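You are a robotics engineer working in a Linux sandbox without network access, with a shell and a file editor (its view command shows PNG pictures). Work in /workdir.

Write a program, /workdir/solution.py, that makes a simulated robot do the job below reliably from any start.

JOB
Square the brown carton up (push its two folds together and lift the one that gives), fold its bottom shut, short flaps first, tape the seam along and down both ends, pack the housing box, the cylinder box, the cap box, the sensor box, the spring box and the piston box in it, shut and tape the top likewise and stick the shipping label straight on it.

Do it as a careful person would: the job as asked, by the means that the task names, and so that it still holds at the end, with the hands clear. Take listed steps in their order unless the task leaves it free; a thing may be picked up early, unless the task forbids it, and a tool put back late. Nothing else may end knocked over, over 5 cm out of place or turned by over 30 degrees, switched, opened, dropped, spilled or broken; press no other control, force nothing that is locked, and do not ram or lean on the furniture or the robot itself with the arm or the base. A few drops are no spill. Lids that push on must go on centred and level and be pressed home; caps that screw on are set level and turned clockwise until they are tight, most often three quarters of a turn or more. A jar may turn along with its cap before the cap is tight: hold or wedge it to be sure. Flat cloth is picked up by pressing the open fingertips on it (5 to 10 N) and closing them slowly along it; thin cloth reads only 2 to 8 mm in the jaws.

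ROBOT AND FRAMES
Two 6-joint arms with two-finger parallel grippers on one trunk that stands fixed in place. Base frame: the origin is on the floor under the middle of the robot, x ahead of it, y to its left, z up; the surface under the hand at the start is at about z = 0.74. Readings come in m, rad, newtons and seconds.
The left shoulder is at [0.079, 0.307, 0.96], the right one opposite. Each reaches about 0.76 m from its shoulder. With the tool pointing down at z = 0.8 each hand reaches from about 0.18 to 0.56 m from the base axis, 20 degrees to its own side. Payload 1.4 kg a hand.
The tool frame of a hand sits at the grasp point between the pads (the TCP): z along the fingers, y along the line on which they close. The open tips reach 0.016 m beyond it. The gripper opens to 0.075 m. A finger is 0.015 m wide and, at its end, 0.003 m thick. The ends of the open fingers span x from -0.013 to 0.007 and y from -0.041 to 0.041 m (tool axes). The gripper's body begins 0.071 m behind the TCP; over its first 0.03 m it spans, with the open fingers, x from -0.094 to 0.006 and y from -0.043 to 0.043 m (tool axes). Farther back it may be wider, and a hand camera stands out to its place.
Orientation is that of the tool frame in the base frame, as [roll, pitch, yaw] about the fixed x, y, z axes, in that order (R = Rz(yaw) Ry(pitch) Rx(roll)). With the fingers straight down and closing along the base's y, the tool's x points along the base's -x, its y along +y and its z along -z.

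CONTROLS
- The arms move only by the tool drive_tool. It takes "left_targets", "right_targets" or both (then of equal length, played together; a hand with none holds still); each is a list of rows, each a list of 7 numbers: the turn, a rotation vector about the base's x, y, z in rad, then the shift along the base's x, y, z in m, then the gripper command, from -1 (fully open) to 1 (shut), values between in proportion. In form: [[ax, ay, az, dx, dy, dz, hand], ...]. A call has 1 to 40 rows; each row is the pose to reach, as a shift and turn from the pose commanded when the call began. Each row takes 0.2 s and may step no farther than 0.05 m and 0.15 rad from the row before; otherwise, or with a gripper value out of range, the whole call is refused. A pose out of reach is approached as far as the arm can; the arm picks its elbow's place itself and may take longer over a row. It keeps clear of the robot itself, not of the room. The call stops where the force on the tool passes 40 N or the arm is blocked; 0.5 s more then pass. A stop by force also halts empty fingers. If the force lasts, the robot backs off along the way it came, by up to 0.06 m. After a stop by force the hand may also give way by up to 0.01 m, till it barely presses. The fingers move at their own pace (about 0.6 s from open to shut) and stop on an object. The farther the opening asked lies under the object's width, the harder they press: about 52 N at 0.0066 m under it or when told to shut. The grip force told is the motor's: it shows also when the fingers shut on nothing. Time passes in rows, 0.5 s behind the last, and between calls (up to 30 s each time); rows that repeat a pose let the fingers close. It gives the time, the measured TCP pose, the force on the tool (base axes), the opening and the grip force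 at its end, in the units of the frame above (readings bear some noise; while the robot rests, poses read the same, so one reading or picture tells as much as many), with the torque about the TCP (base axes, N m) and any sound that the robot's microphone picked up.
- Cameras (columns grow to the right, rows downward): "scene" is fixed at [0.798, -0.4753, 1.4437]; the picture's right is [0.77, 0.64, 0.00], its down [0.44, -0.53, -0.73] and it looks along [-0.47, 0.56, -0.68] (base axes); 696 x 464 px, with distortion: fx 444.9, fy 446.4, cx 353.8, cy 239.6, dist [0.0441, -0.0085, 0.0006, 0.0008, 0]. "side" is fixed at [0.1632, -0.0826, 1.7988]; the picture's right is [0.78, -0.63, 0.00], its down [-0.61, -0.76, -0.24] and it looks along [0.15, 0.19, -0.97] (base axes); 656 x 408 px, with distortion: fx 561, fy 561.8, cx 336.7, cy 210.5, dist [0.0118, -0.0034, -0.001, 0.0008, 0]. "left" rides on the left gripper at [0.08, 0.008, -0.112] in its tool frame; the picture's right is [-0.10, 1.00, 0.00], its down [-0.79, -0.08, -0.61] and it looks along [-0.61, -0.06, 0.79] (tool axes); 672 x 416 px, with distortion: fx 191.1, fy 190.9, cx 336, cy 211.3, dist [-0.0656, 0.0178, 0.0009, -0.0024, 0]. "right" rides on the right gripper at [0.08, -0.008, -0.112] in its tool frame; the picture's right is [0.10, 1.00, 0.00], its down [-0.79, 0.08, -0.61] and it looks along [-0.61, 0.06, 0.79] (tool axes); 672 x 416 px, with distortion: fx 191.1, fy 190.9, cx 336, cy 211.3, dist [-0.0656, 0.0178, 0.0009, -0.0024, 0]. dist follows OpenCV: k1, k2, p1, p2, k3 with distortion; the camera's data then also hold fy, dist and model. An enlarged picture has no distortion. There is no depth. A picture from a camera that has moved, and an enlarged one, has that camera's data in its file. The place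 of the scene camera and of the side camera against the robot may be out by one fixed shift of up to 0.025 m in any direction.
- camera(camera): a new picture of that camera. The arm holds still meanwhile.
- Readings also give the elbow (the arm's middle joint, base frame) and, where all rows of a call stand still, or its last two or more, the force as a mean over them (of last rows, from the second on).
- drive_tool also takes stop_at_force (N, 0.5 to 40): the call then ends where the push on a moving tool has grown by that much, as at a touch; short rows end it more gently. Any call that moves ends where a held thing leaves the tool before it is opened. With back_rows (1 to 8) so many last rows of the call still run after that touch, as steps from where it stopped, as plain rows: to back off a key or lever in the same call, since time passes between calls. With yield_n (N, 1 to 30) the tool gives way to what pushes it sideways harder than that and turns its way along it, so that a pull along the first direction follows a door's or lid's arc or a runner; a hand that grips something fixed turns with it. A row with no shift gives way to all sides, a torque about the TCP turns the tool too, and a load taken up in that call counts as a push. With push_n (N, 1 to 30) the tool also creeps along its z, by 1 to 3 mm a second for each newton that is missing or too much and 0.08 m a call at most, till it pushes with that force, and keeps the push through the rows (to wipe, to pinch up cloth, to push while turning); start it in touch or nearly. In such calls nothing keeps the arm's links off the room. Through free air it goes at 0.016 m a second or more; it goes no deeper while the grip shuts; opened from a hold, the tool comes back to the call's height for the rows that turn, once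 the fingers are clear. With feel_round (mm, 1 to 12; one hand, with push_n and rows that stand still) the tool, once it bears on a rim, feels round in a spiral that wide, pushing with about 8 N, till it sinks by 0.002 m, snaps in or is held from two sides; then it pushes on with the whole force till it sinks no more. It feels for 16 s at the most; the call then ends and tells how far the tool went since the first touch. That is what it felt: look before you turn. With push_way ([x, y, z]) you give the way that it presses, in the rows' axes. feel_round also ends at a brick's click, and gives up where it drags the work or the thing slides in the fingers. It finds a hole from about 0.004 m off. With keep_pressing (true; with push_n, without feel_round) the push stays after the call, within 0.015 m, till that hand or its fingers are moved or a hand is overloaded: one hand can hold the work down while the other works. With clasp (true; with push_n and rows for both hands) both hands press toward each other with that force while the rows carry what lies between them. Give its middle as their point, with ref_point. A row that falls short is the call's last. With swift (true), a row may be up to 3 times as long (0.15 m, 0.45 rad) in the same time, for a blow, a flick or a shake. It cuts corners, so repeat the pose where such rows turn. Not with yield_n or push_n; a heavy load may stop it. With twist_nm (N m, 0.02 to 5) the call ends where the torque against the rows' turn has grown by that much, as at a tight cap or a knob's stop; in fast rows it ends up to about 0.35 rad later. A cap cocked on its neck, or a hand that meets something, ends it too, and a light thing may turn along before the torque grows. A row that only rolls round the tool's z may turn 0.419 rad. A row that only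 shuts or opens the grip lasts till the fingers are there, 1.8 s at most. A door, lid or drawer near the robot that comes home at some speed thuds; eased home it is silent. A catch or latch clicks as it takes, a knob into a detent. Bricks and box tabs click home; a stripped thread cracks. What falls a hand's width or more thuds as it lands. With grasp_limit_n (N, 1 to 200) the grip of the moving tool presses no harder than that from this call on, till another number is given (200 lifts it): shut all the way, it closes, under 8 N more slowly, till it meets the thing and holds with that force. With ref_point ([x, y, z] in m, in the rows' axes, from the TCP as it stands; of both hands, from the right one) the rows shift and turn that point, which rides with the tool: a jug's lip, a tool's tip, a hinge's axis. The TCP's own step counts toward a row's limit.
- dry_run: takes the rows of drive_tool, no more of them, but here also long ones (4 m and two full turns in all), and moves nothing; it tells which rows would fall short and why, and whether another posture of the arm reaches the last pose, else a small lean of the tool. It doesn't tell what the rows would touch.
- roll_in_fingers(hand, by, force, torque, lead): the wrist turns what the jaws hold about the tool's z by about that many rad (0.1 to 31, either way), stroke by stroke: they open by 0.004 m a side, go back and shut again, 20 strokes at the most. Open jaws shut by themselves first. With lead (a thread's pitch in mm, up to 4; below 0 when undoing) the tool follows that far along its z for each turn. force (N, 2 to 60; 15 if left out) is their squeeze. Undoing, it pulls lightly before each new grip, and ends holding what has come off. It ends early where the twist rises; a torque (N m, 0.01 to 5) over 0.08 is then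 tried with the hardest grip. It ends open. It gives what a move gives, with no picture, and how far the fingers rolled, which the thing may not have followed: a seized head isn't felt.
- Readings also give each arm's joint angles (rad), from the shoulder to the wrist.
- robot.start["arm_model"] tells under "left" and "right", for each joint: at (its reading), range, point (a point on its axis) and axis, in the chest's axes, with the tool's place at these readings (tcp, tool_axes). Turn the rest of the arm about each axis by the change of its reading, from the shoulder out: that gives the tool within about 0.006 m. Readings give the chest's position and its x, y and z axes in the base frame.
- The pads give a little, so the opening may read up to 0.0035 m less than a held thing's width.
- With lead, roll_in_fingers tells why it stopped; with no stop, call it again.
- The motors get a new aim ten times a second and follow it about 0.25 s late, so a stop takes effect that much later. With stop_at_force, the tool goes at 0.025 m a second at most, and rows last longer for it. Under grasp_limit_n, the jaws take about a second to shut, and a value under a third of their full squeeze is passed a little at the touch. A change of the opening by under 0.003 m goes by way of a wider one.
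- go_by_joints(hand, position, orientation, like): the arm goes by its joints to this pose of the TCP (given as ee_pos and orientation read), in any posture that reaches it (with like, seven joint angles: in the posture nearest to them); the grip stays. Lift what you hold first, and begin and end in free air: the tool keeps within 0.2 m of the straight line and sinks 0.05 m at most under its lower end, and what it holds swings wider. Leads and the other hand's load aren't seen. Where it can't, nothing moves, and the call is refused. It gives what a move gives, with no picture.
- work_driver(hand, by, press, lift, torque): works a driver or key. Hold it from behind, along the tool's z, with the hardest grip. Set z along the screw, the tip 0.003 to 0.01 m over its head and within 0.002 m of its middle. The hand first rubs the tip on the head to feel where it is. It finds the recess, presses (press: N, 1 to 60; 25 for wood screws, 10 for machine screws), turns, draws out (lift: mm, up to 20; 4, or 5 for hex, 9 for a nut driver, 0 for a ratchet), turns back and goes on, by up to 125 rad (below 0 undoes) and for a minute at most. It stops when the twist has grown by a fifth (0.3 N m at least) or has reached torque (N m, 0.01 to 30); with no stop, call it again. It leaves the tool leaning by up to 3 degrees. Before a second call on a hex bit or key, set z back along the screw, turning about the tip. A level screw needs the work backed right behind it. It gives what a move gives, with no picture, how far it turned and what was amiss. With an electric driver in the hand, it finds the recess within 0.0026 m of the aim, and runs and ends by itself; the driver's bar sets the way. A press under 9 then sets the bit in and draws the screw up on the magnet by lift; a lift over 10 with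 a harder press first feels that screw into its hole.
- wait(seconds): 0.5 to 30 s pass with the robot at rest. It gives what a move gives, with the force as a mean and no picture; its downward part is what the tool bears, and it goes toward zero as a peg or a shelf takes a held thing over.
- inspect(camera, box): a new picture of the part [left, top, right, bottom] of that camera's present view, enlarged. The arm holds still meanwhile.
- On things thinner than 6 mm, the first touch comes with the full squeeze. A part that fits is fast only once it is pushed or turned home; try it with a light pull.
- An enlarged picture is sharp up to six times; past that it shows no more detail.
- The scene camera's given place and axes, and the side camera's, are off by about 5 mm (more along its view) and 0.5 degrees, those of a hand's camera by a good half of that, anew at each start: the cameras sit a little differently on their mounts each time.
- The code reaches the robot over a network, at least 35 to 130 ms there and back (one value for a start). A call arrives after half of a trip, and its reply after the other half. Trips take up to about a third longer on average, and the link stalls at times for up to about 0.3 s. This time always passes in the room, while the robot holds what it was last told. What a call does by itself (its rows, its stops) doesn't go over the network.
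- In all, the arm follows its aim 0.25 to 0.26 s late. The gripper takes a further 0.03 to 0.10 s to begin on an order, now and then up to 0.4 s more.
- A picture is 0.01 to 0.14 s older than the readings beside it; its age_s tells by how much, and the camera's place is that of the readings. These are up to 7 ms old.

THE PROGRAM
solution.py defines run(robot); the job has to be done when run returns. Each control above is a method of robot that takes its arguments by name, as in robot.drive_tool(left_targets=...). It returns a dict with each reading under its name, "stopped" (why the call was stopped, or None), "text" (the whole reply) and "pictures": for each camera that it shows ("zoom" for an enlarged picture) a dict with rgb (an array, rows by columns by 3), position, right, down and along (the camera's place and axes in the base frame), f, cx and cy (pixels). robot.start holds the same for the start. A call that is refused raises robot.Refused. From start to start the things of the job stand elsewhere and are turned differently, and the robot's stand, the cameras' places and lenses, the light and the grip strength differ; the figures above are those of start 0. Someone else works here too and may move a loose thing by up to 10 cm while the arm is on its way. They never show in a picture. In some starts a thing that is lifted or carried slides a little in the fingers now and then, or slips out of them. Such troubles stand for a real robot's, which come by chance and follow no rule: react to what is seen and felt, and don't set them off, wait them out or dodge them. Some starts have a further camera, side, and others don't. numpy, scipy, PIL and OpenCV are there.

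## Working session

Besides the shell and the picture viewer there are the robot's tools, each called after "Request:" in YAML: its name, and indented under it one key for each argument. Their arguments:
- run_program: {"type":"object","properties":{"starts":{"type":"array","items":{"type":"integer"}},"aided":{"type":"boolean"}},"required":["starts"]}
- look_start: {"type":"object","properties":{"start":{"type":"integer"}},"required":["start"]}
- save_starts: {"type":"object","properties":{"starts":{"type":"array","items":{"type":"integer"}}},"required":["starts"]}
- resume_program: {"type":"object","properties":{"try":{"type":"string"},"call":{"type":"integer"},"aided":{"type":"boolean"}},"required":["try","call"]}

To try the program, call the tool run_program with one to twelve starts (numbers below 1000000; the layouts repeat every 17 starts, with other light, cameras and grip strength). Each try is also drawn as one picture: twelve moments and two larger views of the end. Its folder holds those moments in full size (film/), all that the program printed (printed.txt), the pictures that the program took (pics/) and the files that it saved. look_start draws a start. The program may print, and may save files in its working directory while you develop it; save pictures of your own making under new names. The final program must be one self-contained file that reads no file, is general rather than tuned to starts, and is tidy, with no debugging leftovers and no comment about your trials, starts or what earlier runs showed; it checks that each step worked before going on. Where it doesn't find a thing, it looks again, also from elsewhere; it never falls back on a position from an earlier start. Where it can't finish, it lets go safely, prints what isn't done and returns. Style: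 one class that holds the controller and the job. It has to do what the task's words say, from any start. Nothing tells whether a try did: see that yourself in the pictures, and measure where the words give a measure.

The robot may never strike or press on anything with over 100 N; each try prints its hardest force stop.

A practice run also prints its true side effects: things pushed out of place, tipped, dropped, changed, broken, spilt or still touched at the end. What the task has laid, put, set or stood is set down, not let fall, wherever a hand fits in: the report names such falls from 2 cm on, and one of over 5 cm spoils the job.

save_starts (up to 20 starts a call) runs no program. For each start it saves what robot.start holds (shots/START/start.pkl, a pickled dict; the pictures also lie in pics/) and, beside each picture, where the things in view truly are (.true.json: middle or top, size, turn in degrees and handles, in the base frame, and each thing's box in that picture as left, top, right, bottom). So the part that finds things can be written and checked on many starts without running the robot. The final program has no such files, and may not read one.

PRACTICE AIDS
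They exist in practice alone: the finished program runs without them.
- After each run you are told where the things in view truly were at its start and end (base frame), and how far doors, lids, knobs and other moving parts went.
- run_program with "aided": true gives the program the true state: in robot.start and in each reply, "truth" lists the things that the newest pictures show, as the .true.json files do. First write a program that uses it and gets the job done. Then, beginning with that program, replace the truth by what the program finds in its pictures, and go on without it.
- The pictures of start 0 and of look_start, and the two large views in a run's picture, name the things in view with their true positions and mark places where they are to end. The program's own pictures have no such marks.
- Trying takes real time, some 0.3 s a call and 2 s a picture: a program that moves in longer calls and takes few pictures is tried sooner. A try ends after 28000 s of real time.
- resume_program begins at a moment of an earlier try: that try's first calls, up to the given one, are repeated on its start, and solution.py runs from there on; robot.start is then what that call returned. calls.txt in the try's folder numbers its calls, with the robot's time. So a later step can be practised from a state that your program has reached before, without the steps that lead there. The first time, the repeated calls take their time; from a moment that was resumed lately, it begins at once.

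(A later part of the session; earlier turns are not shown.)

```bash
cd /workdir && cat src/h_carton.py src/i_job.py
```

```text
    # ------------------------------------------------------------ working on the carton

    def refind(self, views, model, guess, spread, screens, widely):
        """Fits a model that begins with x, y and yaw, seeking it round about if need be: numbers and share."""
        found = [fit(views, model, guess, spread, screens=screens)[::2]]
        middle = np.mean([part.pos for part in model(guess)], 0)
        for view in best_views(views, middle, 0.15, 2) if widely and found[0][1] < 0.72 else ():
            for _, *place in search([view], lambda *site: model(np.r_[site, guess[3:]]), guess[:2], 0.14,
                                    guess[2] + np.arange(-48, 49, 8), screens, 0.01)[:3]:
                found.append(fit(views, model, np.r_[place, guess[3:]], spread, screens=screens)[::2])
        return max(found, key=lambda result: result[1])

    def fit_carton(self, views, carton, widely):
        def shaped(x):
            return carton._replace(site=x[:3], corner=x[3], upper=x[4:])

        spread = np.r_[PLACE_DOUBT, 0.5 if carton.lower or carton.corner < 5 else 8,
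                       np.where(np.abs(carton.upper) < 10, 2, 12)]
        x, share = self.refind(views, lambda x: shaped(x).parts(), np.r_[carton.site, carton.corner, carton.upper],
                               spread, self.obstacles(["carton", "board"])[1:], widely)
        return shaped(x), share

    def see(self):
        """Looks at the carton with all cameras: it is in one of the states `outcomes`, or as it was."""
        states = self.outcomes = self.outcomes or (self.carton,)
        self.carton = states[0]
        x, y, height = self.carton.centre()
        site, idle = vec(x, y, self.carton.site[2]), [hand for hand in HANDS if not self.busy(hand)]
        self.approach(*at_site(site, self.steps_for(watching(height, site[2], idle), site, ())))
        views = self.watch(states[0].centre(), 0.27) + [self.look(hand) for hand in HANDS]
        for widely in (False, True):
            carton, share = max((self.fit_carton(views, state, widely) for state in states), key=lambda seen: seen[1])
            if share > 0.72:
                break
        if share < 0.5:
            raise RuntimeError("the carton is not as it should be")
        self.carton, self.outcomes = carton, ()
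        for name in ("gun", "board"):
            if name in self.places:
                self.update(name, views)
        return views

    def update(self, name, views, widely=False):
        """Corrects a thing's place by the views; tells whether they show it."""
        place, share = self.refind(views, lambda x: THINGS[name].model(*x), self.places[name], PLACE_DOUBT,
                                   self.obstacles([name, "board"])[1:], widely)
        if share > 0.65:
            self.places[name] = place
        return share > 0.65

    def approach(self, step):
        """Takes the hands to a step, first the one that would be in the other's way."""
        def room(hand):
            other = OTHER[hand]
            return self.clearance(self.body(hand, getattr(step, hand)), self.body(other, self.aims[other]), STAND)

        for hand in sorted(aims_of(step), key=room, reverse=True):
            self.travel(hand, getattr(step, hand))

    def steps_for(self, recipe, site, without=("carton",)):
        plan = self.plan([recipe], site, without)
        if plan.margin < -0.02:
            raise RuntimeError("there is no room to work")
        return plan.steps[0]

    def begin(self, recipe, *changes):
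        """Goes to a recipe's first step, checks from there where the carton is, and gives the steps at that site.

        Each of the `changes` tells how the carton may be after them.
        """
        steps = self.steps_for(recipe, self.carton.site)
        self.park(*set(HANDS) - set(aims_of(steps[0])))
        self.approach(at_site(self.carton.site, steps)[0])
        views = self.watch(self.carton.centre(), 0.27) + [self.look(hand) for hand in aims_of(steps[0])]
        seen, share = self.fit_carton(views, self.carton, False)
        if share < 0.45 or np.linalg.norm(seen.centre() - self.carton.centre()) > 0.015:
            raise RuntimeError("the carton has moved")
        self.carton, self.outcomes = seen, (*(seen._replace(**change) for change in changes), seen)
        return at_site(seen.site, steps)

    def perform(self, recipe, *changes):
        """Goes through a recipe and looks what has come of it."""
        self.move(*self.begin(recipe, *changes))
        self.see()

    def site_for(self, recipes, enough):
        """A better site for these recipes than the carton's own, or None if that has room enough."""
        here = min(self.plan(recipes, self.carton.site).margin,
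                   *self.footing(rim_balls(self.carton), planes(self.obstacles(["carton"])), self.carton.site))
        if here > enough:
            return None
        there = self.plan(recipes, self.carton.site, roaming=self.carton)
        return there.site if there.margin > here + 0.005 else None

    def span(self):
        """The distance between the two hands' fingertips."""
        return np.linalg.norm(np.subtract(*(pos + rot @ CORNER for pos, rot in map(self.true_pose, HANDS))))

    def square_up(self):
        for enough in (-0.002, -0.008) if self.carton.corner < 12 else ():
            site = self.site_for([squaring(), rolling_up(), pinching(90)], enough)
            if site is None:
                break
            self.perform(carrying(pressing(), pressing(), seen_from(self.carton.site, site), 1.8), {"site": site})
        steps = self.begin(squaring(), {"corner": 88}, {"corner": 35})
        push, lift, finish = steps[:5], steps[5:7], steps[7:]
        self.move(*push)
        flat = self.span()
        if flat < LENGTH + WIDTH - 0.028:
            raise RuntimeError("a fingertip slipped off its fold")
        self.move(*lift)
        if not 0.004 < flat - self.span() < 0.04:
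            self.move(lift[0], *push[::-1])
            raise RuntimeError("the carton did not open")
        self.move(*finish)
        self.see()

    def stand_up(self):
        self.perform(rolling_up(self.carton.corner), {"lying": False})

    def tuck_bottom(self):
        square, tuck = self.carton._replace(corner=90), tucking(TABLE + RIM, 170)
        if max(square.upper) < 12:
            site = self.plan([tuck, pinching(90)], square.site, roaming=square).site
            self.perform(carrying(pinching(self.carton.corner), pinching(92), seen_from(square.site, site)),
                         {"site": site, "corner": 90})
        self.perform(tuck, {"upper": (90, 0, 90, 0)})

    def lay_down(self):
        site = self.carton.site + OFF_MIDDLE * heading(self.carton.site[2] + 90)
        self.perform(ROLL_DOWN, Carton(site, 90, lower=90)._asdict())

    def turn_upright(self):
        site = self.carton.site - OFF_MIDDLE * heading(self.carton.site[2] + 90)
        self.perform(ROLL_OVER, {"site": site, "lying": False})

    def tow(self, recipes, liked, reserved=()):
        """Drags the standing carton to where these recipes have most room."""
        hold, friction = towing(self.carton.centre()[2]), 0.3 + 0.25 * len(self.done & set(BOXES))
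        site = self.plan([*recipes, hold], liked, roaming=self.carton, reserved=reserved).site
        if not alike(site, self.carton.site):
            self.perform(carrying(hold, hold, seen_from(self.carton.site, site), friction), {"site": site})

    def tuck_top(self):
        tuck = tucking(TABLE + FACE, 124)
        self.tow([tuck], TUCKING_SITE)
        self.perform(tuck, *({"upper": (right, 0, left, 0)} for right, left in ((65, 65), (65, 15), (15, 65))))

    # ------------------------------------------------------------ taking things up

    def locate(self, name):
        """Looks all over the table for a thing that is not where it was."""
        place = self.find(name, self.look_round(OVER_MIDDLE + OVER_SIDE), self.haunt(name, True))
        if place is None:
            raise RuntimeError(f"the {name} is not to be seen")
        self.places[name] = place

    def take(self, name, recipe):
        """Takes up a thing by a recipe in the frame of its place, after a look from just above it."""
        for _ in range(4):
            if name not in self.places:
                self.locate(name)
            place = self.places[name]
            turns = (0, 180) if name in BOXES else (0,)
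            plan = min((self.plan([recipe], place + (0, 0, by), [name, "board"]) for by in turns),
                       key=lambda plan: np.linalg.norm(plan.costs))
            self.places[name], steps = plan.site, plan.steps[0]
            self.approach(at_site(plan.site, steps)[0])
            views = self.watch(vec(*place[:2], TABLE), 0.27) + [self.look(hand) for hand in aims_of(steps[0])]
            if not self.update(name, views, True):
                del self.places[name]
            elif alike(self.places[name], plan.site):
                self.update(name, views[-1:])
                self.move(*at_site(self.places[name], steps))
                return self.places.pop(name)
        raise RuntimeError(f"the {name} does not lie still")

    def true_grasp(self, hand, views, parts, grasp):
        """How a hand truly holds a thing with these parts."""
        pos, rot = self.true_pose(hand)

        def changed(x):
            return grasp[0] + x[:3], from_rotvec(x[3:]) @ grasp[1]

        def model(x):
            axes = rot @ changed(x)[1].T
            return [part._replace(pos=pos - axes @ changed(x)[0], rot=axes) for part in parts]

        x, _, share = fit(views, model, np.zeros(6), (0.008, 0.001, 0.004, 0.015, 0.06, 0.015))
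        self.log("   grasp", f3(x[:3] * 1e3, 1), f3(np.degrees(x[3:]), 1), round(share, 2))
        return changed(x if share > 0.4 else np.zeros(6))

    def gun_grasp(self):
        views = self.watch(self.aims["right"].pos, 0.25) + [self.look("right")]
        return self.true_grasp("right", views, lying_gun(0, 0, 0), GUN_GRASP)

    # ------------------------------------------------------------ sealing

    def seal(self, end):
        """Shuts the long flaps that face up and tapes them."""
        centre = self.carton.centre()[2]
        shutting, *later = {"bottom": (shutting_bottom, ROLL_DOWN, ROLL_OVER),
                            "top": (shutting_top, Recipe(labelling, []))}[end]
        if "gun" not in self.places:
            self.locate("gun")
        if max(self.carton.upper[1::2]) < 12:
            self.tow([shutting(), taping(centre), *later], TAPING_SITE, [self.room_for_gun()])
        bent = max(self.carton.upper[1], 0)
        changes = [{"upper": (90, far, 90, near)} for far, near in ((90, 90), (50, 50), (40, 5), (15, 50))]
        self.perform(shutting(bent) if bent < 30 else shutting_again(centre, bent), *changes)
        if min(self.carton.upper[1::2]) < 78:
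            raise RuntimeError("the long flaps did not shut")
        self.carton = self.carton._replace(**changes[0])
        self.outcomes = tuple(self.carton._replace(**change) for change in changes[:2])
        place = self.take("gun", Recipe(taking_gun, []))
        self.gun_home = place if self.gun_home is None else self.gun_home
        self.tape()
        self.put_gun_back()
        if not np.nanmin(self.tape_profile(self.see())) > 0.2:
            raise RuntimeError("the tape has a gap")
        self.done.add(end)

    def room_for_gun(self):
        """The space that the carton must leave for the hand that takes the gun."""
        body = self.body("right", at_site(self.places["gun"], taking_gun())[1].right)
        return shadow(np.vstack([body.hand, body.links]) + (0, 0, 0, 0.008), self.carton.centre()[2] + FACE)

    def tape(self):
        centre, site = self.carton.centre()[2], self.carton.site
        self.travel("right", at_site(site, self.steps_for(taping(centre), site))[0].right)
        first, *steps = at_site(site, self.steps_for(taping(centre, self.gun_grasp()), site))
        self.move(first._replace(left=None) if self.busy("left") else first, *steps)

    def tape_profile(self, views):
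        """How much yellower the seam is than the card beside it, from the left leg's end to the right one's."""
        top, rot = self.carton.centre() + FACE * Z, turn(Z, self.carton.site[2])
        depths = np.arange(0.014, 0.036, 0.01)
        spots = ([(-END * X - depth * Z, -X) for depth in depths[::-1]]
                 + [(x * X, Z) for x in np.linspace(-0.1, 0.1, 21)] + [(END * X - depth * Z, X) for depth in depths])
        profile = np.full(len(spots), np.nan)
        for index, (spot, normal) in enumerate(spots):
            points = top + (spot + np.outer((-0.008, 0.008, -0.045, 0.045), Y)) @ rot.T
            for view in views:
                pixels, facing = project(view, points), unit(view["pose"][0] - points[0]) @ rot @ normal
                if facing > 0.25 and sample(view["free"], pixels).min() > 0.9:
                    yellow = sample(view["tone"], pixels) @ (1, -1, 0)
                    profile[index] = np.fmax(profile[index], yellow[:2].min() - yellow[2:].mean())
        return profile

    def put_gun_back(self):
        self.park("left")
        self.approach(at_site(self.gun_home, taking_gun())[-1])
        above, beside, down, low, high = at_site(self.gun_home, taking_gun(self.gun_grasp()))
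        self.move(high, low._replace(pace=0.012), down._replace(pace=0.004, hold=1, grips=None))
        self.places["gun"], self.gun_home = self.gun_home, None
        self.move(beside._replace(hold=3), above)

    # ------------------------------------------------------------ packing and labelling

    def pack(self, name):
        if not self.busy("left"):
            if not self.done & set(BOXES) or self.plan([stowing(name)], self.carton.site).margin < -0.01:
                self.tow([stowing(box) for box in BOXES if box not in self.done], PACKING_SITE)
            self.park("right")
            self.take(name, taking_box(name, BOARD_TOP))
        self.approach(at_site(self.carton.site, self.steps_for(stowing(name), self.carton.site))[0])
        grasp = self.true_grasp("left", [self.look("left")], box_parts(name, 0, 0, 0), box_grasp(name))
        self.move(*self.begin(stowing(name, grasp)))
        self.done.add(name)

    def lay_label(self):
        self.park("left")
        if not self.busy("right"):
            self.places["label"] = self.take("label", Recipe(taking_label, []))
        self.approach(at_site(self.carton.site, self.steps_for(Recipe(labelling, []), self.carton.site))[0])
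        views = self.watch(self.carton.centre() + 0.08 * Z, 0.2) + [self.look("right")]
        seen, share = self.fit_carton(views, self.carton, False)
        if share < 0.45 or not alike(seen.site, self.carton.site):
            raise RuntimeError("the carton has moved")
        hanging, _, share = fit(views, lambda x: label_parts(LABEL_SPOT + vec(0.016, 0, x[3]), x[4], *x[:3]),
                                np.r_[self.carton.site, CARTON_TOP + 0.079, 46], (0.01, 0.01, 10, 0.004, 4))
        if share < 0.4:
            raise RuntimeError("the label does not hang in the fingers as it should")
        self.move(*at_site(seen.site, at_site(seen_from(hanging[:3], self.carton.site), labelling()[1:])))
        self.done.add("laid")

    def press_label(self):
        views, site = self.see(), self.carton.site
        place, share = self.refind(views, lambda x: label_parts(CARTON_TOP * Z, 0, *x),
                                   site + turn(Z, site[2]) @ LABEL_SPOT, PLACE_DOUBT, (), True)
        if share < 0.5:
            raise RuntimeError("the label is not on the carton")
        steps = at_site(place, self.steps_for(dabbing(), place))
        self.park("left")
        self.approach(steps[0])
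        self.move(*steps)
        self.done.add("pressed")

    # ------------------------------------------------------------ the job

    def undone(self):
        """The stages that are still to do, by how the carton was last seen: words and action."""
        done, carton = self.done, self.carton or Carton(ZERO)
        turned, long_flaps_bent = carton.lower > 0, max(carton.upper[1::2]) > 12
        return [(words, action) for words, action, finished in (
            ("find the things", self.survey, "survey" in done),
            ("square the carton up", self.square_up, carton.corner > 70 or not carton.lying),
            ("stand it on end", self.stand_up, turned or not carton.lying),
            ("fold the short bottom flaps", self.tuck_bottom, turned or long_flaps_bent or min(carton.upper[::2]) > 80),
            ("shut and tape the bottom", partial(self.seal, "bottom"), "bottom" in done),
            ("lay the carton down", self.lay_down, turned),
            ("turn it upright", self.turn_upright, turned and not carton.lying),
            *((f"pack the {name} box", partial(self.pack, name), name in done) for name in BOXES),
            ("fold the short top flaps", self.tuck_top, turned and (long_flaps_bent or min(carton.upper[::2]) > 50)),
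            ("shut and tape the top", partial(self.seal, "top"), "top" in done),
            ("lay the label on", self.lay_label, "laid" in done),
            ("press the label down", self.press_label, "pressed" in done)) if not finished]

    def let_go(self):
        """Takes the force off both hands and draws them back; they keep only what they carry."""
        eased, back = {}, {}
        for hand, aim in self.aims.items():
            here = Aim(*self.true_pose(hand), aim.opening, load=aim.load)
            if aim.load.name and (self.opening(hand) > 0.012 or aim.load.name == "label"):
                eased[hand], back[hand] = here, shifted(here, np.clip(1.0 - here.pos[2], 0.02, 0.12) * Z)
            else:
                opening = min(self.opening(hand) + 0.008, WIDE) if aim.opening == 0 else aim.opening
                eased[hand] = here._replace(opening=opening, load=NO_LOAD)
                back[hand] = shifted(eased[hand], 0.015 * Z - 0.05 * here.rot[:, 2])
            if min(self.margins([Step(**{hand: back[hand]})], STAND)) < -0.012:
                back[hand] = eased[hand]
        self.move(Step(**eased, pace=0.01, hold=3), Step(**back, pace=0.01))

    def recover(self):
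        """After trouble: frees the hands, puts the gun back and looks at the carton anew."""
        self.let_go()
        if self.aims["right"].load.name == "gun" and self.gun_home is not None:
            self.put_gun_back()
        self.park(*HANDS)
        if "survey" in self.done:
            self.see()

    def attempt(self, action):
        """Tells whether an action went through without trouble."""
        try:
            action()
        except (RuntimeError, self.robot.Refused) as trouble:
            print("Trouble:", trouble)
            return False
        return True

    def work(self):
        tries, sound = Counter(), True
        while sound and (stages := self.undone()) and tries[stages[0][0]] < TRIES:
            words, action = stages[0]
            tries[words] += 1
            sound = any(self.attempt(each) for each in (action, self.recover, self.recover, self.recover))
        if not sound:
            self.attempt(self.let_go)
        self.attempt(partial(self.park, *HANDS))
        if self.undone():
            print("Not done:", ", ".join(words for words, _ in self.undone()))


def run(robot):
    Packer(robot).work()
```

```bash
cd /workdir && cat src/d_aims.py src/e_moves.py
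```

```text
# ---------------------------------------------------------------- what the hands aim for

# What a hand carries: its name, its balls, its weight and its centre of gravity, in the tool frame.
Load = namedtuple("Load", "name balls weight centre")
NO_LOAD = Load("", np.zeros((0, 4)), 0, ZERO)

# A true pose of the tool, its opening, the force that it exerts at a point of its own frame, and a torque.
Aim = namedtuple("Aim", "pos rot opening force at torque load", defaults=(0, ZERO, TIP, ZERO, NO_LOAD))

# Aims that the hands reach together, at `pace` metres a row, and keep for `hold` rows;
# `grips` is the width of what they must then have between their fingers. An `exact` step is corrected by the readings.
Step = namedtuple("Step", "left right pace hold grips exact", defaults=(None, None, 0.03, 0, None, False))

# A function that gives steps in the frame of a site, and its arguments' least, best and greatest values.
Recipe = namedtuple("Recipe", "steps choices")
Plan = namedtuple("Plan", "margin site steps costs")

# An arm as balls: the hand with its load where it truly is, the hand where it is told to go, and the links;
# and the room that its joints have left, in radians.
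Body = namedtuple("Body", "hand told links room")


def hull(points):
    return cv2.approxPolyDP(cv2.convexHull(np.float32(points)[:, :2].copy()), 0.002, True)[:, 0]


def rim_balls(carton):
    """Balls round the foot of the carton's outline, in the frame of its site."""
    corners = np.vstack([part.shape.starts @ part.rot.T + part.pos for part in carton._replace(site=ZERO).parts()])
    points = np.vstack(np.linspace(hull(corners), np.roll(hull(corners), 1, 0), 12))
    return np.array([(*point, z, 0.005) for point in points
                     for z in np.arange(TABLE + 0.003, min(corners[:, 2].max(), TABLE + 0.04), 0.03)])


def shadow(balls, height):
    """An upright solid round those of the balls that reach below this height."""
    rings = [ball[:3] + ball[3] * heading(angle) for ball in balls if ball[2] - ball[3] < height
             for angle in range(0, 360, 45)]
    return Part(prism(hull(rings), 0, height), ZERO, np.eye(3), "")


def touching(point, rot, opening=0, force=ZERO, at=TIP, torque=ZERO, load=NO_LOAD):
    """The aim that brings the tool's point `at` to the given point."""
    return Aim(point - rot @ at, rot, opening, force, at, torque, load)


def shifted(aim, by, **changes):
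    """The aim moved aside, exerting no force."""
    return aim._replace(**{"pos": aim.pos + by, "force": ZERO, "torque": ZERO, **changes})


def blend(start, end, share):
    pos, force, at, torque = (getattr(start, name) * (1 - share) + getattr(end, name) * share
                              for name in ("pos", "force", "at", "torque"))
    rot = from_rotvec(share * to_rotvec(end.rot @ start.rot.T)) @ start.rot
    return Aim(pos, rot, end.opening, force, at, torque, end.load)


def loaded(hand, aim, joints):
    """The joint angles to ask for in place of these, so that the soft joints bear the aim's load and force."""
    joints = np.clip(joints, *JOINT_RANGE.T)
    if not (aim.force.any() or aim.load.weight):
        return joints
    arm, weight = chain(hand, joints), aim.load.weight * Z
    moments = (aim.torque + cross(arm.rot @ aim.at, aim.force) + cross(arm.rot @ aim.load.centre, weight)
               + cross((arm.tcp - arm.points).T, aim.force + weight).T)
    return joints + (arm.axes * moments).sum(1) / JOINT_STIFFNESS


def aims_of(step):
    return {hand: aim for hand, aim in zip(HANDS, step) if aim}


def at_site(site, steps):
    """Steps given in the frame of a site on the table (x, y, yaw), in the base frame."""
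    origin, rot = vec(*site[:2], 0), turn(Z, site[2])
    return [step._replace(**{hand: aim._replace(pos=origin + rot @ aim.pos, rot=rot @ aim.rot,
                                                force=rot @ aim.force, torque=rot @ aim.torque)
                             for hand, aim in aims_of(step).items()}) for step in steps]


def seen_from(site, other):
    """One site in the frame of another."""
    return vec(*(turn(Z, -site[2])[:2, :2] @ np.subtract(other, site)[:2]), wrap(other[2] - site[2]))


def alike(site, other):
    return np.abs(seen_from(site, other) / (0.012, 0.012, 8)).max() < 1


def planes(parts):
    """The parts' faces in the base frame: normals, offsets, and where each part's sides and its two ends begin."""
    normals = [part.shape.normals @ part.rot.T for part in parts]
    return (np.vstack(normals), np.concatenate([part.shape.offsets + n @ part.pos for part, n in zip(parts, normals)]),
            np.cumsum([0] + [count for n in normals for count in (len(n) - 2, 2)])[:-1])


def gap(balls, solids):
    """A lower bound of the distance between balls and the solids with these planes."""
    normals, offsets, starts = solids
    beyond = np.maximum.reduceat(balls[:, :3] @ normals.T - offsets, starts, axis=1)
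    most, least = np.maximum(beyond[:, ::2], beyond[:, 1::2]), np.minimum(beyond[:, ::2], beyond[:, 1::2])
    return (np.where(least > 0, np.hypot(most, least), most) - balls[:, 3:]).min()


BEAM = Part(block(-0.13, 0.13, -0.46, 0.46, 0.86, 0.9), np.zeros(3), np.eye(3), "")
POLE = Part(disc(0, 0, 0.01, 0, 2), np.zeros(3), np.eye(3), "")
STAND = planes([BEAM, POLE, BEAM._replace(shape=block(-0.13, 0.146, -0.46, 0.46, 0.6, 0.85))])
TABLE_TOP = Part(block(-1, 2, -2, 2, 0, TABLE - 0.02), np.zeros(3), np.eye(3), "")
EASE = 0.012
PARKED = vec(-0.25, -0.1, 1.9, 1.34, 1.57, -0.25)
OVER_MIDDLE = [(0.9, 0.45, 1.3, 1.3, 1.57, 0.9), (1.0, 0.5, 1.4, 1.3, 2.2, 0.3), (0.8, 0.5, 1.3, 1.2, 1.7, -1.5),
               (-0.2, -0.4, 2.7, 0.0, 0.8, -0.7), (0.5, 0.2, 2.3, -0.2, 0.9, 1.0), (-0.1, 0.4, 2.0, 1.2, 1.1, 0.8)]
OVER_SIDE = [(-0.25, 0.0, 1.75, 1.35, 1.57, 0.1), (-0.2, -0.1, 1.9, 1.3, 1.7, 1.7), (0.1, -0.2, 2.5, 0.5, 2.3, -1.0)]

# How far the readings may be out. An arm: its joints' zeros, its camera's mount and its own mount.
ARM_DOUBT = np.repeat([0.015, 0.05, 0.0012, 0.005, 0.006, 0.007], 3)
CAMERA_DOUBT = np.repeat([0.02, 0.01], 3)
VIEW_DOUBT = np.repeat([0.0008, 0.003], 3)
PLACE_DOUBT = vec(0.03, 0.03, 10)


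# ---------------------------------------------------------------- recipes
# In the frame of the carton's site x runs along the carton to the right and y away from the robot.

def leaning(along, away, x):
    """A tool that points down, then by one angle along x and by another away from the robot."""
    return turn(X, away) @ frame(sin(along) * X - cos(along) * Z, x=x)


def watching(height, yaw, hands):
    """Each hand turns its camera to the end of the carton on its own side."""
    def steps(*choice):
        aims = {}
        for hand, (around, above, distance, roll) in zip(hands, np.reshape(choice, (-1, 4))):
            back = SIDE[hand] * cos(above) * heading(around) + sin(above) * Z
            rot = frame(-back, x=Z) @ turn(Z, -SIDE[hand] * roll) @ turn(Y, 10)
            aims[hand] = touching(height * Z + distance * back, rot, WIDE, at=EYE)
        return [Step(**aims)]

    return Recipe(steps, [choice for hand in hands for choice in (
        (-120, np.clip(-90 - 20 * SIDE[hand] - yaw, -55, 55), 120), (25, 42, 55), (0.3, 0.38, 0.48), (-20, 70, 120))])


def carrying(take, give, shift, friction=0.0):
    """Takes hold as one recipe says, goes to another site and lets go as another says, backwards."""
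    def steps(*choice):
        first, last = take.steps(*choice), give.steps(*choice)
        way = first[-1:]
        for share in np.linspace(0, 1, 4 + int(abs(shift[2]) / 15))[1:]:
            aims = {hand: blend(aim, getattr(last[-1], hand), share) for hand, aim in aims_of(first[-1]).items()}
            for hand, aim in aims_of(*at_site(share * shift, [Step(**aims)])).items():
                aims[hand] = aim._replace(force=aim.force + friction * unit(aim.pos - getattr(way[-1], hand).pos))
            way.append(Step(**aims, pace=0.01, hold=2 * int(share)))
        return first + way[1:] + at_site(shift, [later._replace(**aims_of(step), grips=None)
                                                 for step, later in zip(last[::-1], last[-1:] + last[::-1])])

    return Recipe(steps, take.choices)


def pressing():
    """Both hands press on the flat carton, so that it slides along with them."""
    def steps(*choice):
        def both(height, force, **how):
            return Step(*(touching(vec(x, y, TABLE + height), leaning(along, away, heading(yaw)), 0, -force * Z)
                          for x, y, along, away, yaw in (choice[:5], choice[5:])), **how)

        return [both(0.1, 0), both(0.025, 0), both(0.008, 4, pace=0.005, hold=1)]

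    return Recipe(steps, [(-0.08, -0.05, 0.02), (-0.04, 0, 0.04), (-15, 15, 35), (-10, 10, 40), (-150, -90, -30),
                          (0.13, 0.19, 0.23), (-0.04, 0, 0.04), (-35, -15, 15), (-10, 10, 40), (-150, -90, -30)])


def squaring():
    """The shut fingertips push the folds together, level with the creases; the right one lifts its fold over."""
    def steps(aside, spare, *leans):
        def tip(side, x, z, force):
            return touching(vec(x, aside, TABLE + z), leaning(-32 * side, leans[side > 0], -Y - 0.22 * side * X), 0,
                            force, CORNER)

        def left(back=0.0, up=0.0, force=ZERO):
            return tip(-1, -END - back, 0.0025 + up, force)

        def right(angle, radius=0.15, force=0):
            return tip(1, 0.111 + radius * cos(angle), 0.005 + radius * sin(angle), -force * X)

        beside = right(0, 0.152 + spare)
        return [Step(left(spare, 0.1), shifted(beside, 0.1 * Z)), Step(left(spare, 0.02), shifted(beside, 0.02 * Z)),
                Step(left(spare, 0.002), beside, 0.005), Step(left(0.001), right(0, 0.153), 0.005, exact=True),
                *(Step(left(0, 0, force * X - min(force, 5) * Z), right(angle, force=force), 0.008)
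                  for angle, force in ((0, 16), (12, 16), (25, 13), (45, 6), (60, 4), (80, 3), (105, 2))),
                Step(left(0.01, 0.05), right(108, 0.147)), Step(left(0.12, 0.2)),
                *(Step(None, right(angle, radius), 0.008, hold) for angle, radius, hold in
                  ((125, 0.145, 0), (140, 0.145, 0), (158, 0.145, 8), (140, 0.154, 0), (120, 0.16, 0),
                   (100, 0.166, 0), (75, 0.174, 0), (65, 0.21, 0)))]

    return Recipe(steps, [(-0.025, -0.005, 0.02), (0.004, 0.008, 0.009), (2, 7, 35), (2, 7, 35)])


def rolling(depth, height, near, above, skew=0.0, middle=0.0):
    """Clasps the ends off centre and lifts, so that the carton tips a quarter turn away from the robot.

    `depth` and `height` are the carton's half sizes; the clasp is `near` and `above` from its middle.
    """
    def steps(along_left, along_right, lean_left, lean_right):
        def both(point, spare, **how):
            aims = []
            for side, along, lean in ((-1, along_left, lean_left), (1, along_right, lean_right)):
                rot = leaning(-side * along, lean, -Y - 0.42 * side * X)
                aims.append(touching(point + side * (END + 0.002 + spare) * X + side * skew * lift(point), rot, 0,
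                                     ZERO if spare else -7 * side * X, CORNER))
            return at_site((0, middle, 0), [Step(*aims, **how)])[0]

        def lift(point):
            return Z if point[1] == start[1] else Y

        start, end = vec(0, -near, TABLE + height + above), vec(0, above, TABLE + depth + near)
        apex = vec(0, above, TABLE + np.hypot(depth + near, height + above) + 0.012)
        return [both(start + 0.11 * Z, 0.04), both(start, 0.025), both(start, 0.003, pace=0.01, exact=True),
                both(start, 0, pace=0.005, hold=1), both(apex, 0, pace=0.005, hold=4), both(end, 0, pace=0.005, hold=3),
                both(end, 0.025, pace=0.01), both(end + 0.06 * Z, 0.05)]

    return Recipe(steps, [(28, 36, 45), (28, 36, 45), (0, 25, 55), (0, 25, 55)])


def rolling_up(corner=88):
    """The tube shears easily, so clasping it a little askew keeps it square."""
    return rolling(RIM, FLANK, 0.035, -0.003, 0.0004 * (90 - corner))


OFF_MIDDLE = (RIM - FACE) / 2
ROLL_DOWN = rolling(FLANK, RIM - OFF_MIDDLE, 0.055, 0.05)
ROLL_OVER = rolling(RIM - OFF_MIDDLE, FLANK, 0.009, 0.006, middle=-OFF_MIDDLE)


def pinching(corner):
    """Both hands pinch the upright short flaps of the tube."""
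    def steps(*leans):
        def both(height, opening, **how):
            return Step(*(Aim(vec(side * (END - CARD / 2), 0, TABLE + RIM + SHORT_HINGE + FLAP + height),
                              turn(Z, corner - 90) @ leaning(0, lean, -Y), opening)
                          for side, lean in zip((-1, 1), leans)), **how)

        return [both(0.035, 0.04), both(-0.013, 0.04, pace=0.015), both(-0.013, 0, hold=4, grips=CARD),
                both(-0.009, 0)]

    return Recipe(steps, [(0, 15, 45), (0, 15, 45)])


TUCKING_SITE = vec(0.39, 0, -75)


def tucking(centre, deepest):
    """The open fingertips bend both short flaps inward, far past level, because they spring back."""
    def on_flap(side, lean, angle, force, up):
        inward, radius = -side * X, np.interp(angle, (30, 110, 150), (0.062, 0.04, 0.05))
        normal = sin(angle) * Z - cos(angle) * inward
        point = (vec(side * (END - CARD / 2), 0, centre + SHORT_HINGE + up)
                 + radius * (sin(angle) * inward + cos(angle) * Z) + CARD / 2 * normal)
        rot = leaning(-side * np.interp(angle, (110, 150, 175), (35, 22, 4)), lean, -inward)
        return touching(point, rot, 0.05, -force * normal, CORNER)

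    def steps(*leans):
        def both(angle, force=0, up=0.0, **how):
            return Step(*(on_flap(side, lean, angle, force, up) for side, lean in zip((-1, 1), leans)), **how)

        angles = np.linspace(10, deepest, 9)
        return [both(-25, up=0.04), both(-20), *(both(angle, 4, pace=0.008) for angle in angles),
                both(deepest, 4, hold=7), *(both(angle, pace=0.015) for angle in angles[-2:2:-2]), both(40, up=0.05)]

    return Recipe(steps, [(-5, 3, 9), (-5, 3, 9)])


def on_far_flap(centre, x, along, angle=0, opening=0, up=0.0, force=ZERO, torque=ZERO):
    """The left hand at the rim of the far long flap, which is folded by this angle."""
    hinge, rot = vec(x, FLANK - CARD / 2, centre + LONG_HINGE), leaning(along, angle, -X)
    pos = hinge + turn(X, angle) @ ((0.06 + up) * Z)
    return Aim(pos, rot, opening, force, rot.T @ (hinge - pos), torque)


def towing(centre, bent=0):
    """The left hand pinches the far flap, which stands bent by this angle."""
    def steps(x, along):
        pinch = partial(on_far_flap, centre, x, along, bent)
        return [Step(pinch(0.04, 0.05)), Step(pinch(0.04), pace=0.015), Step(pinch(), hold=4, grips=CARD)]

    return Recipe(steps, [(-0.08, -0.02, 0.04), (-20, 10, 50)])


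HOLD_CHOICES = [(-0.085, -0.07, -0.055), (25, 38, 55)]


def holding_down(centre, x, along, force, angle=90, tilt=0, opening=0.05):
    """The left hand's open fingertips on the far flap, and on both long flaps once they are shut."""
    normal = sin(angle) * Z + cos(angle) * Y
    point = (vec(x + 0.008, FLANK - CARD / 2, centre + LONG_HINGE + 0.003 * (1 - tilt / 62))
             + np.interp(angle, (65, 90), (0.055, 0.05)) * (cos(angle) * Z - sin(angle) * Y) + CARD * normal)
    aim = touching(point, leaning(along, tilt, -X), opening, -force * normal, CORNER + opening / 2 * Y)
    return aim._replace(at=CORNER) if force > 12 else aim


NEAR_CHOICES = [(-0.02, -0.005, 0.04), (-45, -25, 0), (20, 30, 50), (-130, -90, -30)]


def on_near_flap(centre, x, along, away, yaw, angle, force=0, up=0.0):
    """The right hand's shut fingertips on the outside of the near long flap."""
    normal = sin(angle) * Z - cos(angle) * Y
    point = (vec(x, CARD / 2 - FLANK, centre + LONG_HINGE + up) + 0.007 * normal
             + np.interp(angle, (40, 90), (0.062, 0.052)) * (sin(angle) * Y + cos(angle) * Z))
    return touching(point, leaning(along, away, heading(yaw)), 0, -force * normal)


def folding_near(near, backing):
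    """Steps in which the right hand folds the near flap; `backing` gives the left hand's aim against a level push."""
    return [Step(backing(force * cos(angle)), near(angle, force), 0.01)
            for angle, force in ((0, 2), (20, 9), (45, 8.5), (70, 9), (90, 10))]


def shutting_bottom(bent=0):
    """The left hand folds the far flap part of the way and backs the tube, while the right one folds the near flap."""
    def steps(x, along, right_x, *right):
        def far(angle, backing=0.0):
            return on_far_flap(TABLE + RIM, x, along, angle, force=vec(0, -0.8 * backing, -6),
                               torque=vec(0.3 + angle / 400, 0, 0.8 * backing * (x - right_x)))

        near, down = partial(on_near_flap, TABLE + RIM, right_x, *right), partial(holding_down, TABLE + RIM, x, along)
        above, *pinch = towing(TABLE + RIM, bent).steps(x, along)
        return [above._replace(right=near(-25, 0, 0.03)), *pinch, Step(far(15), near(-20)), Step(far(26)),
                *folding_near(near, partial(far, 26)), Step(far(45), near(90, 12), 0.01), Step(far(62), pace=0.01),
                *(Step(down(10, *how), pace=0.01)
                  for how in ((62, 55, 0.015), (64, 40, 0.03), (68, 20, 0.045), (75,), (90,))),
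                Step(down(18), pace=0.01, hold=2), Step(right=near(90), pace=0.01), Step(right=near(0, 0, 0.04))]

    return Recipe(steps, HOLD_CHOICES + NEAR_CHOICES)


def pressing_shut(centre, along, near):
    """Steps that fold the near flap while the left hand presses on the far one, and leave that hand on both."""
    down = partial(holding_down, centre, -0.072, along)
    back = down(19, 90, -14, 0.012)
    return [Step(back, pace=0.01, hold=1),
            *folding_near(near, lambda push: back._replace(force=back.force - 0.4 * push * Y)),
            Step(down(10, 90, -14), near(90, 12), 0.008), Step(down(18), pace=0.01, hold=2),
            Step(right=near(90), pace=0.01), Step(right=near(0, 0, 0.04))]


def shutting_top(bent=0):
    """Shuts the far flap and then the near one over the packed carton's short flaps, which spring up.

    Till the far flap holds them, the sloping edge of the right hand's fingers lies level on the rims of both.
    """
    def steps(along, hold_along, bridge_away, *right):
        def far(angle):
            return pinch(angle, force=-3 * Z, torque=(0.3 + angle / 400) * X)

        def bridge(height, force=0):
            aim = touching(vec(-0.055, -0.024, TABLE + FACE + SHORT_HINGE + height), leaning(-37, bridge_away, -X), 0,
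                           -force * Z, TIP - 0.008 * X)
            return aim._replace(at=vec(-0.05, 0, -0.017))

        def down(force, angle=90, tilt=0, opening=0.05):
            x, lean = (np.interp(tilt, (-14, 35), ends) for ends in ((-0.076, -0.092), (hold_along, along)))
            return holding_down(TABLE + FACE, x, lean, force, angle, tilt, opening)

        near, pinch = partial(on_near_flap, TABLE + FACE, *right), partial(on_far_flap, TABLE + FACE, -0.096, along)
        return [Step(pinch(bent, 0.04, 0.045), bridge(0.1)), Step(pinch(bent, 0.04), pace=0.015),
                Step(pinch(bent), hold=4, grips=CARD), Step(right=bridge(0.04), pace=0.015),
                Step(right=bridge(-0.006, 6), pace=0.006, hold=1), Step(far(15)), Step(far(40), hold=1),
                Step(right=bridge(0.1), pace=0.012), Step(right=near(-25, 0, 0.045)), Step(far(53), near(-20)),
                Step(far(74), near(0), 0.01, 1),
                *(Step(down(*how), near(0, 2), 0.008) for how in (
                    (8, 73, 60, 0.011), (8, 73, 35, 0.018), (10, 77, 15, 0.026), (12, 90, -14, 0.03))),
                *pressing_shut(TABLE + FACE, hold_along, near)]

    return Recipe(steps, [(66, 70, 76), (15, 28, 45), (-5, 3, 10)] + NEAR_CHOICES)


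def shutting_again(centre, bent):
    """Presses down long flaps that have sprung back, the far one to this angle."""
    def steps(along, *right):
        far, near = partial(holding_down, centre, -0.072, along, tilt=-14, opening=0.012), partial(on_near_flap, centre, *right)
        return [Step(shifted(far(0, 15), 0.02 * Z), near(-25, 0, 0.03)), Step(far(0, bent - 15), near(-20), 0.015),
                *(Step(far(force, angle), near(0, 2), 0.008) for force, angle in np.linspace((3, bent), (12, 90), 4)),
                *pressing_shut(centre, along, near)]

    return Recipe(steps, [(15, 30, 55)] + NEAR_CHOICES)


# A grasp is the pose of the tool in the frame of what it holds.
GUN_GRASP = vec(-0.045, -0.0175, -0.003), leaning(30, 0, X)
GUN_LOAD = Load("gun", np.array([
    *((x, -0.0175, 0, 0.016) for x in (-0.135, -0.11, -0.085)), (0.12, -0.038, 0, 0.028),
    *((*vec(0.035, 0.0095, 0) + 0.028 * heading(angle), 0.028) for angle in range(0, 360, 60))]), 4.3, 0.01 * X)


def holding(load, grasp, point, rot, at=ZERO, force=ZERO):
    """The aim that gives a held thing this turn and brings its point `at` to the given point."""
    pos, back = -grasp[1].T @ grasp[0], grasp[1].T
    return touching(point, rot @ grasp[1], 0, force, pos + back @ at,
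                    load=load._replace(balls=placed(load.balls, pos, back), centre=pos + back @ load.centre))


def taking(hand, held, width, opening):
    """Steps that take up a thing of this width; `held` is the aim that holds it where it lies."""
    empty = held._replace(load=NO_LOAD, opening=opening)
    return [Step(**{hand: aim}, **how) for aim, how in (
        (shifted(empty, 0.07 * Z), {}), (empty, {"pace": 0.012, "hold": 1}),
        (empty._replace(opening=0), {"hold": 4, "grips": width}), (shifted(held, 0.006 * Z), {"pace": 0.005}),
        (shifted(held, 0.07 * Z), {"pace": 0.015, "grips": width}))]


def taking_gun(grasp=GUN_GRASP):
    return taking("right", holding(GUN_LOAD, grasp, (TABLE + GUN_HEIGHT) * Z, np.eye(3)), 0.022, 0.06)


TAPING_SITE = vec(0.45, -0.05, -37)


def taping(centre, grasp=GUN_GRASP):
    """Rolls tape up the right end, along the seam and down the left end, and cuts it off.

    The left hand holds the flaps till the tape does, and then backs the carton from beside the seam.
    """
    def roll(x, z, tilt, along=0, up=0, **how):
        aim = holding(GUN_LOAD, grasp, vec(x, -0.002, centre + FACE + z), turn(Y, tilt) @ turn(X, 90), ROLLER,
                      vec(along, 0, up))
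        return Step(right=aim, **{"pace": 0.006, **how})

    def steps(x, along, back_x, back_along, back_away, back_yaw):
        hold, out, radius = holding_down(centre, x, along, 18), END + ROLLER_RADIUS, ROLLER_RADIUS
        back = touching(vec(back_x, 0.058, centre + FACE + 0.002), leaning(back_along, back_away, heading(back_yaw)),
                        0, -13 * Z)
        return [roll(out + 0.03, 0.03, 80)._replace(left=hold), roll(out + 0.018, -0.052, 88, pace=0.02, exact=True),
                roll(out, -0.052, 88, -4.5, hold=2), roll(out, -0.017, 88, -4, 0.5, exact=True),
                roll(out, -0.008, 88, -1.2, 0.5), roll(out - 0.003, 0.008, 88, -1, 0.5),
                roll(END - 0.005, radius, 88, -0.5, -1), roll(END - 0.012, radius, 88, -0.5, -5),
                roll(0.035, radius, 78, -0.5, -7, exact=True),
                Step(shifted(hold, ZERO), pace=0.01), Step(shifted(hold, vec(-0.02, 0.02, 0.04), opening=0)),
                Step(shifted(back, 0.03 * Z)), Step(back, pace=0.01),
                roll(-0.04, radius, 60, -0.5, -7), roll(0.02 - END, radius, 44, -0.5, -6),
                roll(0.004 - END, radius, 41, 0, -2.5), roll(-out - 0.003, 0.004, 39, 0, -0.5),
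                roll(-out - 0.005, -0.015, 37), roll(-out, -0.013, 37, 4, -0.5, exact=True),
                roll(-out, -0.055, 37, 4.5, -0.5), roll(-out, -0.054, 62, 3, -1),
                roll(-out - 0.025, -0.05, 62), roll(-out - 0.025, 0.05, 62, pace=0.015),
                Step(shifted(back, 0.04 * Z), pace=0.015)]

    return Recipe(steps, HOLD_CHOICES + [(-0.06, 0, 0.03), (-10, 15, 45), (-60, -42, -20), (120, 180, 240)])


# Where each box goes in the carton: its middle, what it stands on, the grasp's place along it and the tool's lean.
Slot = namedtuple("Slot", "x y above grasp along")
SLOTS = {"housing": Slot(0.055, 0.03, 0, -0.037, 8), "cylinder": Slot(0.055, -0.03, 0, -0.037, 8),
         "cap": Slot(-0.036, -0.03, 0, 0.035, 0), "sensor": Slot(-0.032, 0.03, 0, 0.031, 0),
         "spring": Slot(0.004, -0.03, 0.036, 0.005, 4), "piston": Slot(0.004, 0.03, 0.03, 0.005, 4)}
CARTON_FLOOR = TABLE + 0.008
PACKING_SITE = vec(0.41, 0.0, -40)


def box_load(name):
    length, width, height = BOXES[name][1]
    return Load(name, np.array([(x * (length / 2 - 0.012), y * (width / 2 - 0.012), 0.014, 0.014)
                                for x in (-1, 0, 1) for y in (-1, 1)]), 0.8, height / 2 * Z)


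def box_grasp(name, lean=0):
    aim = touching(vec(SLOTS[name].grasp, 0, BOXES[name][1][2] - 0.014), leaning(SLOTS[name].along, lean, -X))
    return aim.pos, aim.rot


def taking_box(name, foot):
    """Takes up a box, in the frame of its place."""
    def steps(lean):
        width = BOXES[name][1][1]
        return taking("left", holding(box_load(name), box_grasp(name, lean), foot * Z, np.eye(3)), width, width + 0.02)

    return Recipe(steps, [(-25, 0, 25)])


def stowing(name, grasp=None):
    """Lowers a box into the carton between the upright flaps, and sets it down in its slot."""
    slot, opening = SLOTS[name], BOXES[name][1][1] + 0.006

    def steps(tilt):
        def at(x, y, z, along=0, force=0):
            rot, point = turn(X, 8 * y / 0.03) @ turn(Y, -along), vec(x, y, z)
            return holding(box_load(name), grasp or box_grasp(name), point, rot, slot.grasp * X, -force * Z)

        x, foot, back = slot.x + slot.grasp, CARTON_FLOOR + slot.above + 0.003, 0.014 * (slot.x < 0)
        way = [at(x, 0, TABLE + FACE + RIM + 0.018 + (0.044 + slot.grasp) * sin(tilt), tilt),
               at(x, 0.3 * slot.y, CARTON_FLOOR + 0.09, 0.3 * tilt), at(x - back, slot.y, CARTON_FLOOR + 0.05),
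               at(x - back, slot.y, foot + 0.022), at(x, slot.y, foot + 0.018)]
        down = at(x, slot.y, foot, force=1.5)
        return [*(Step(aim, pace=0.012) for aim in way), Step(down, pace=0.006, hold=1),
                Step(shifted(down, 0.001 * Z, opening=opening, load=NO_LOAD), hold=3),
                *(Step(aim._replace(opening=opening, load=NO_LOAD), pace=0.015) for aim in way[::-1])]

    return Recipe(steps, [(0, 15, 35)])


LABEL_LOAD = Load("label", np.array([(x, 0, z, 0.02) for x in (-0.025, 0.025) for z in (0.05, 0.1)]), 0, ZERO)
LABEL_SPOT = vec(0, -0.032, 0)
CARTON_TOP = TABLE + 2 * FACE


def on_label(middle, back=0.0, up=0.0, opening=0, load=NO_LOAD):
    """The right hand at the free end of a label that lies with its middle at this point."""
    return touching(middle + vec(-0.043 - back, 0, up), turn(Y, 35) @ frame(X, x=-Y), opening, load=load)


def taking_label():
    """Pinches the end that sticks out of the feeder and peels the label off."""
    at = partial(on_label, (TABLE + FEEDER_HEIGHT) * Z)
    return [Step(right=at(0.05, 0.06, 0.035)), Step(right=at(0.025, 0.01, 0.035), pace=0.015),
            Step(right=at(0, -0.001, 0.035), pace=0.005, exact=True), Step(right=at(0, 0.002), hold=4),
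            Step(right=at(0.01, 0.02), pace=0.005), Step(right=at(0.04, 0.11, load=LABEL_LOAD), pace=0.01)]


def labelling():
    """Lays the label on the near long flap, its hanging end first, and draws the fingers out from under it."""
    at = partial(on_label, LABEL_SPOT + CARTON_TOP * Z)
    return [Step(right=at(-0.03, 0.11, load=LABEL_LOAD)), Step(right=at(-0.03, 0.085), pace=0.01, exact=True),
            *(Step(right=at(0.1 * cos(angle) - 0.1, 0.1 * sin(angle)), pace=0.005) for angle in (45, 30, 18, 6)),
            Step(right=at(0, 0.008, 0.012), hold=3), Step(right=at(0.028, 0.007, 0.012), pace=0.003),
            Step(right=at(0.04, 0.06, 0.012))]


def dabbing():
    """The fingertips press the label down spot by spot, in the frame of its place."""
    def steps(along):
        def at(x, opening, up, force=0):
            return touching(vec(x, 0, CARTON_TOP + up), leaning(along, 0, -X), opening, -force * Z)

        return [Step(right=at(-0.045, 0.054, 0.06)), *(
            step for opening, way in ((0.054, 1), (0.018, -1)) for x in np.linspace(-0.046, 0.046, 6)[::way]
            for step in (Step(right=at(x, opening, 0.008)), Step(right=at(x, opening, 0, 8), pace=0.008, hold=2),
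                         Step(right=at(x, opening, 0.008), pace=0.012, hold=1))), Step(right=at(-0.045, 0.018, 0.06))]

    return Recipe(steps, [(-25, 0, 25)])
```

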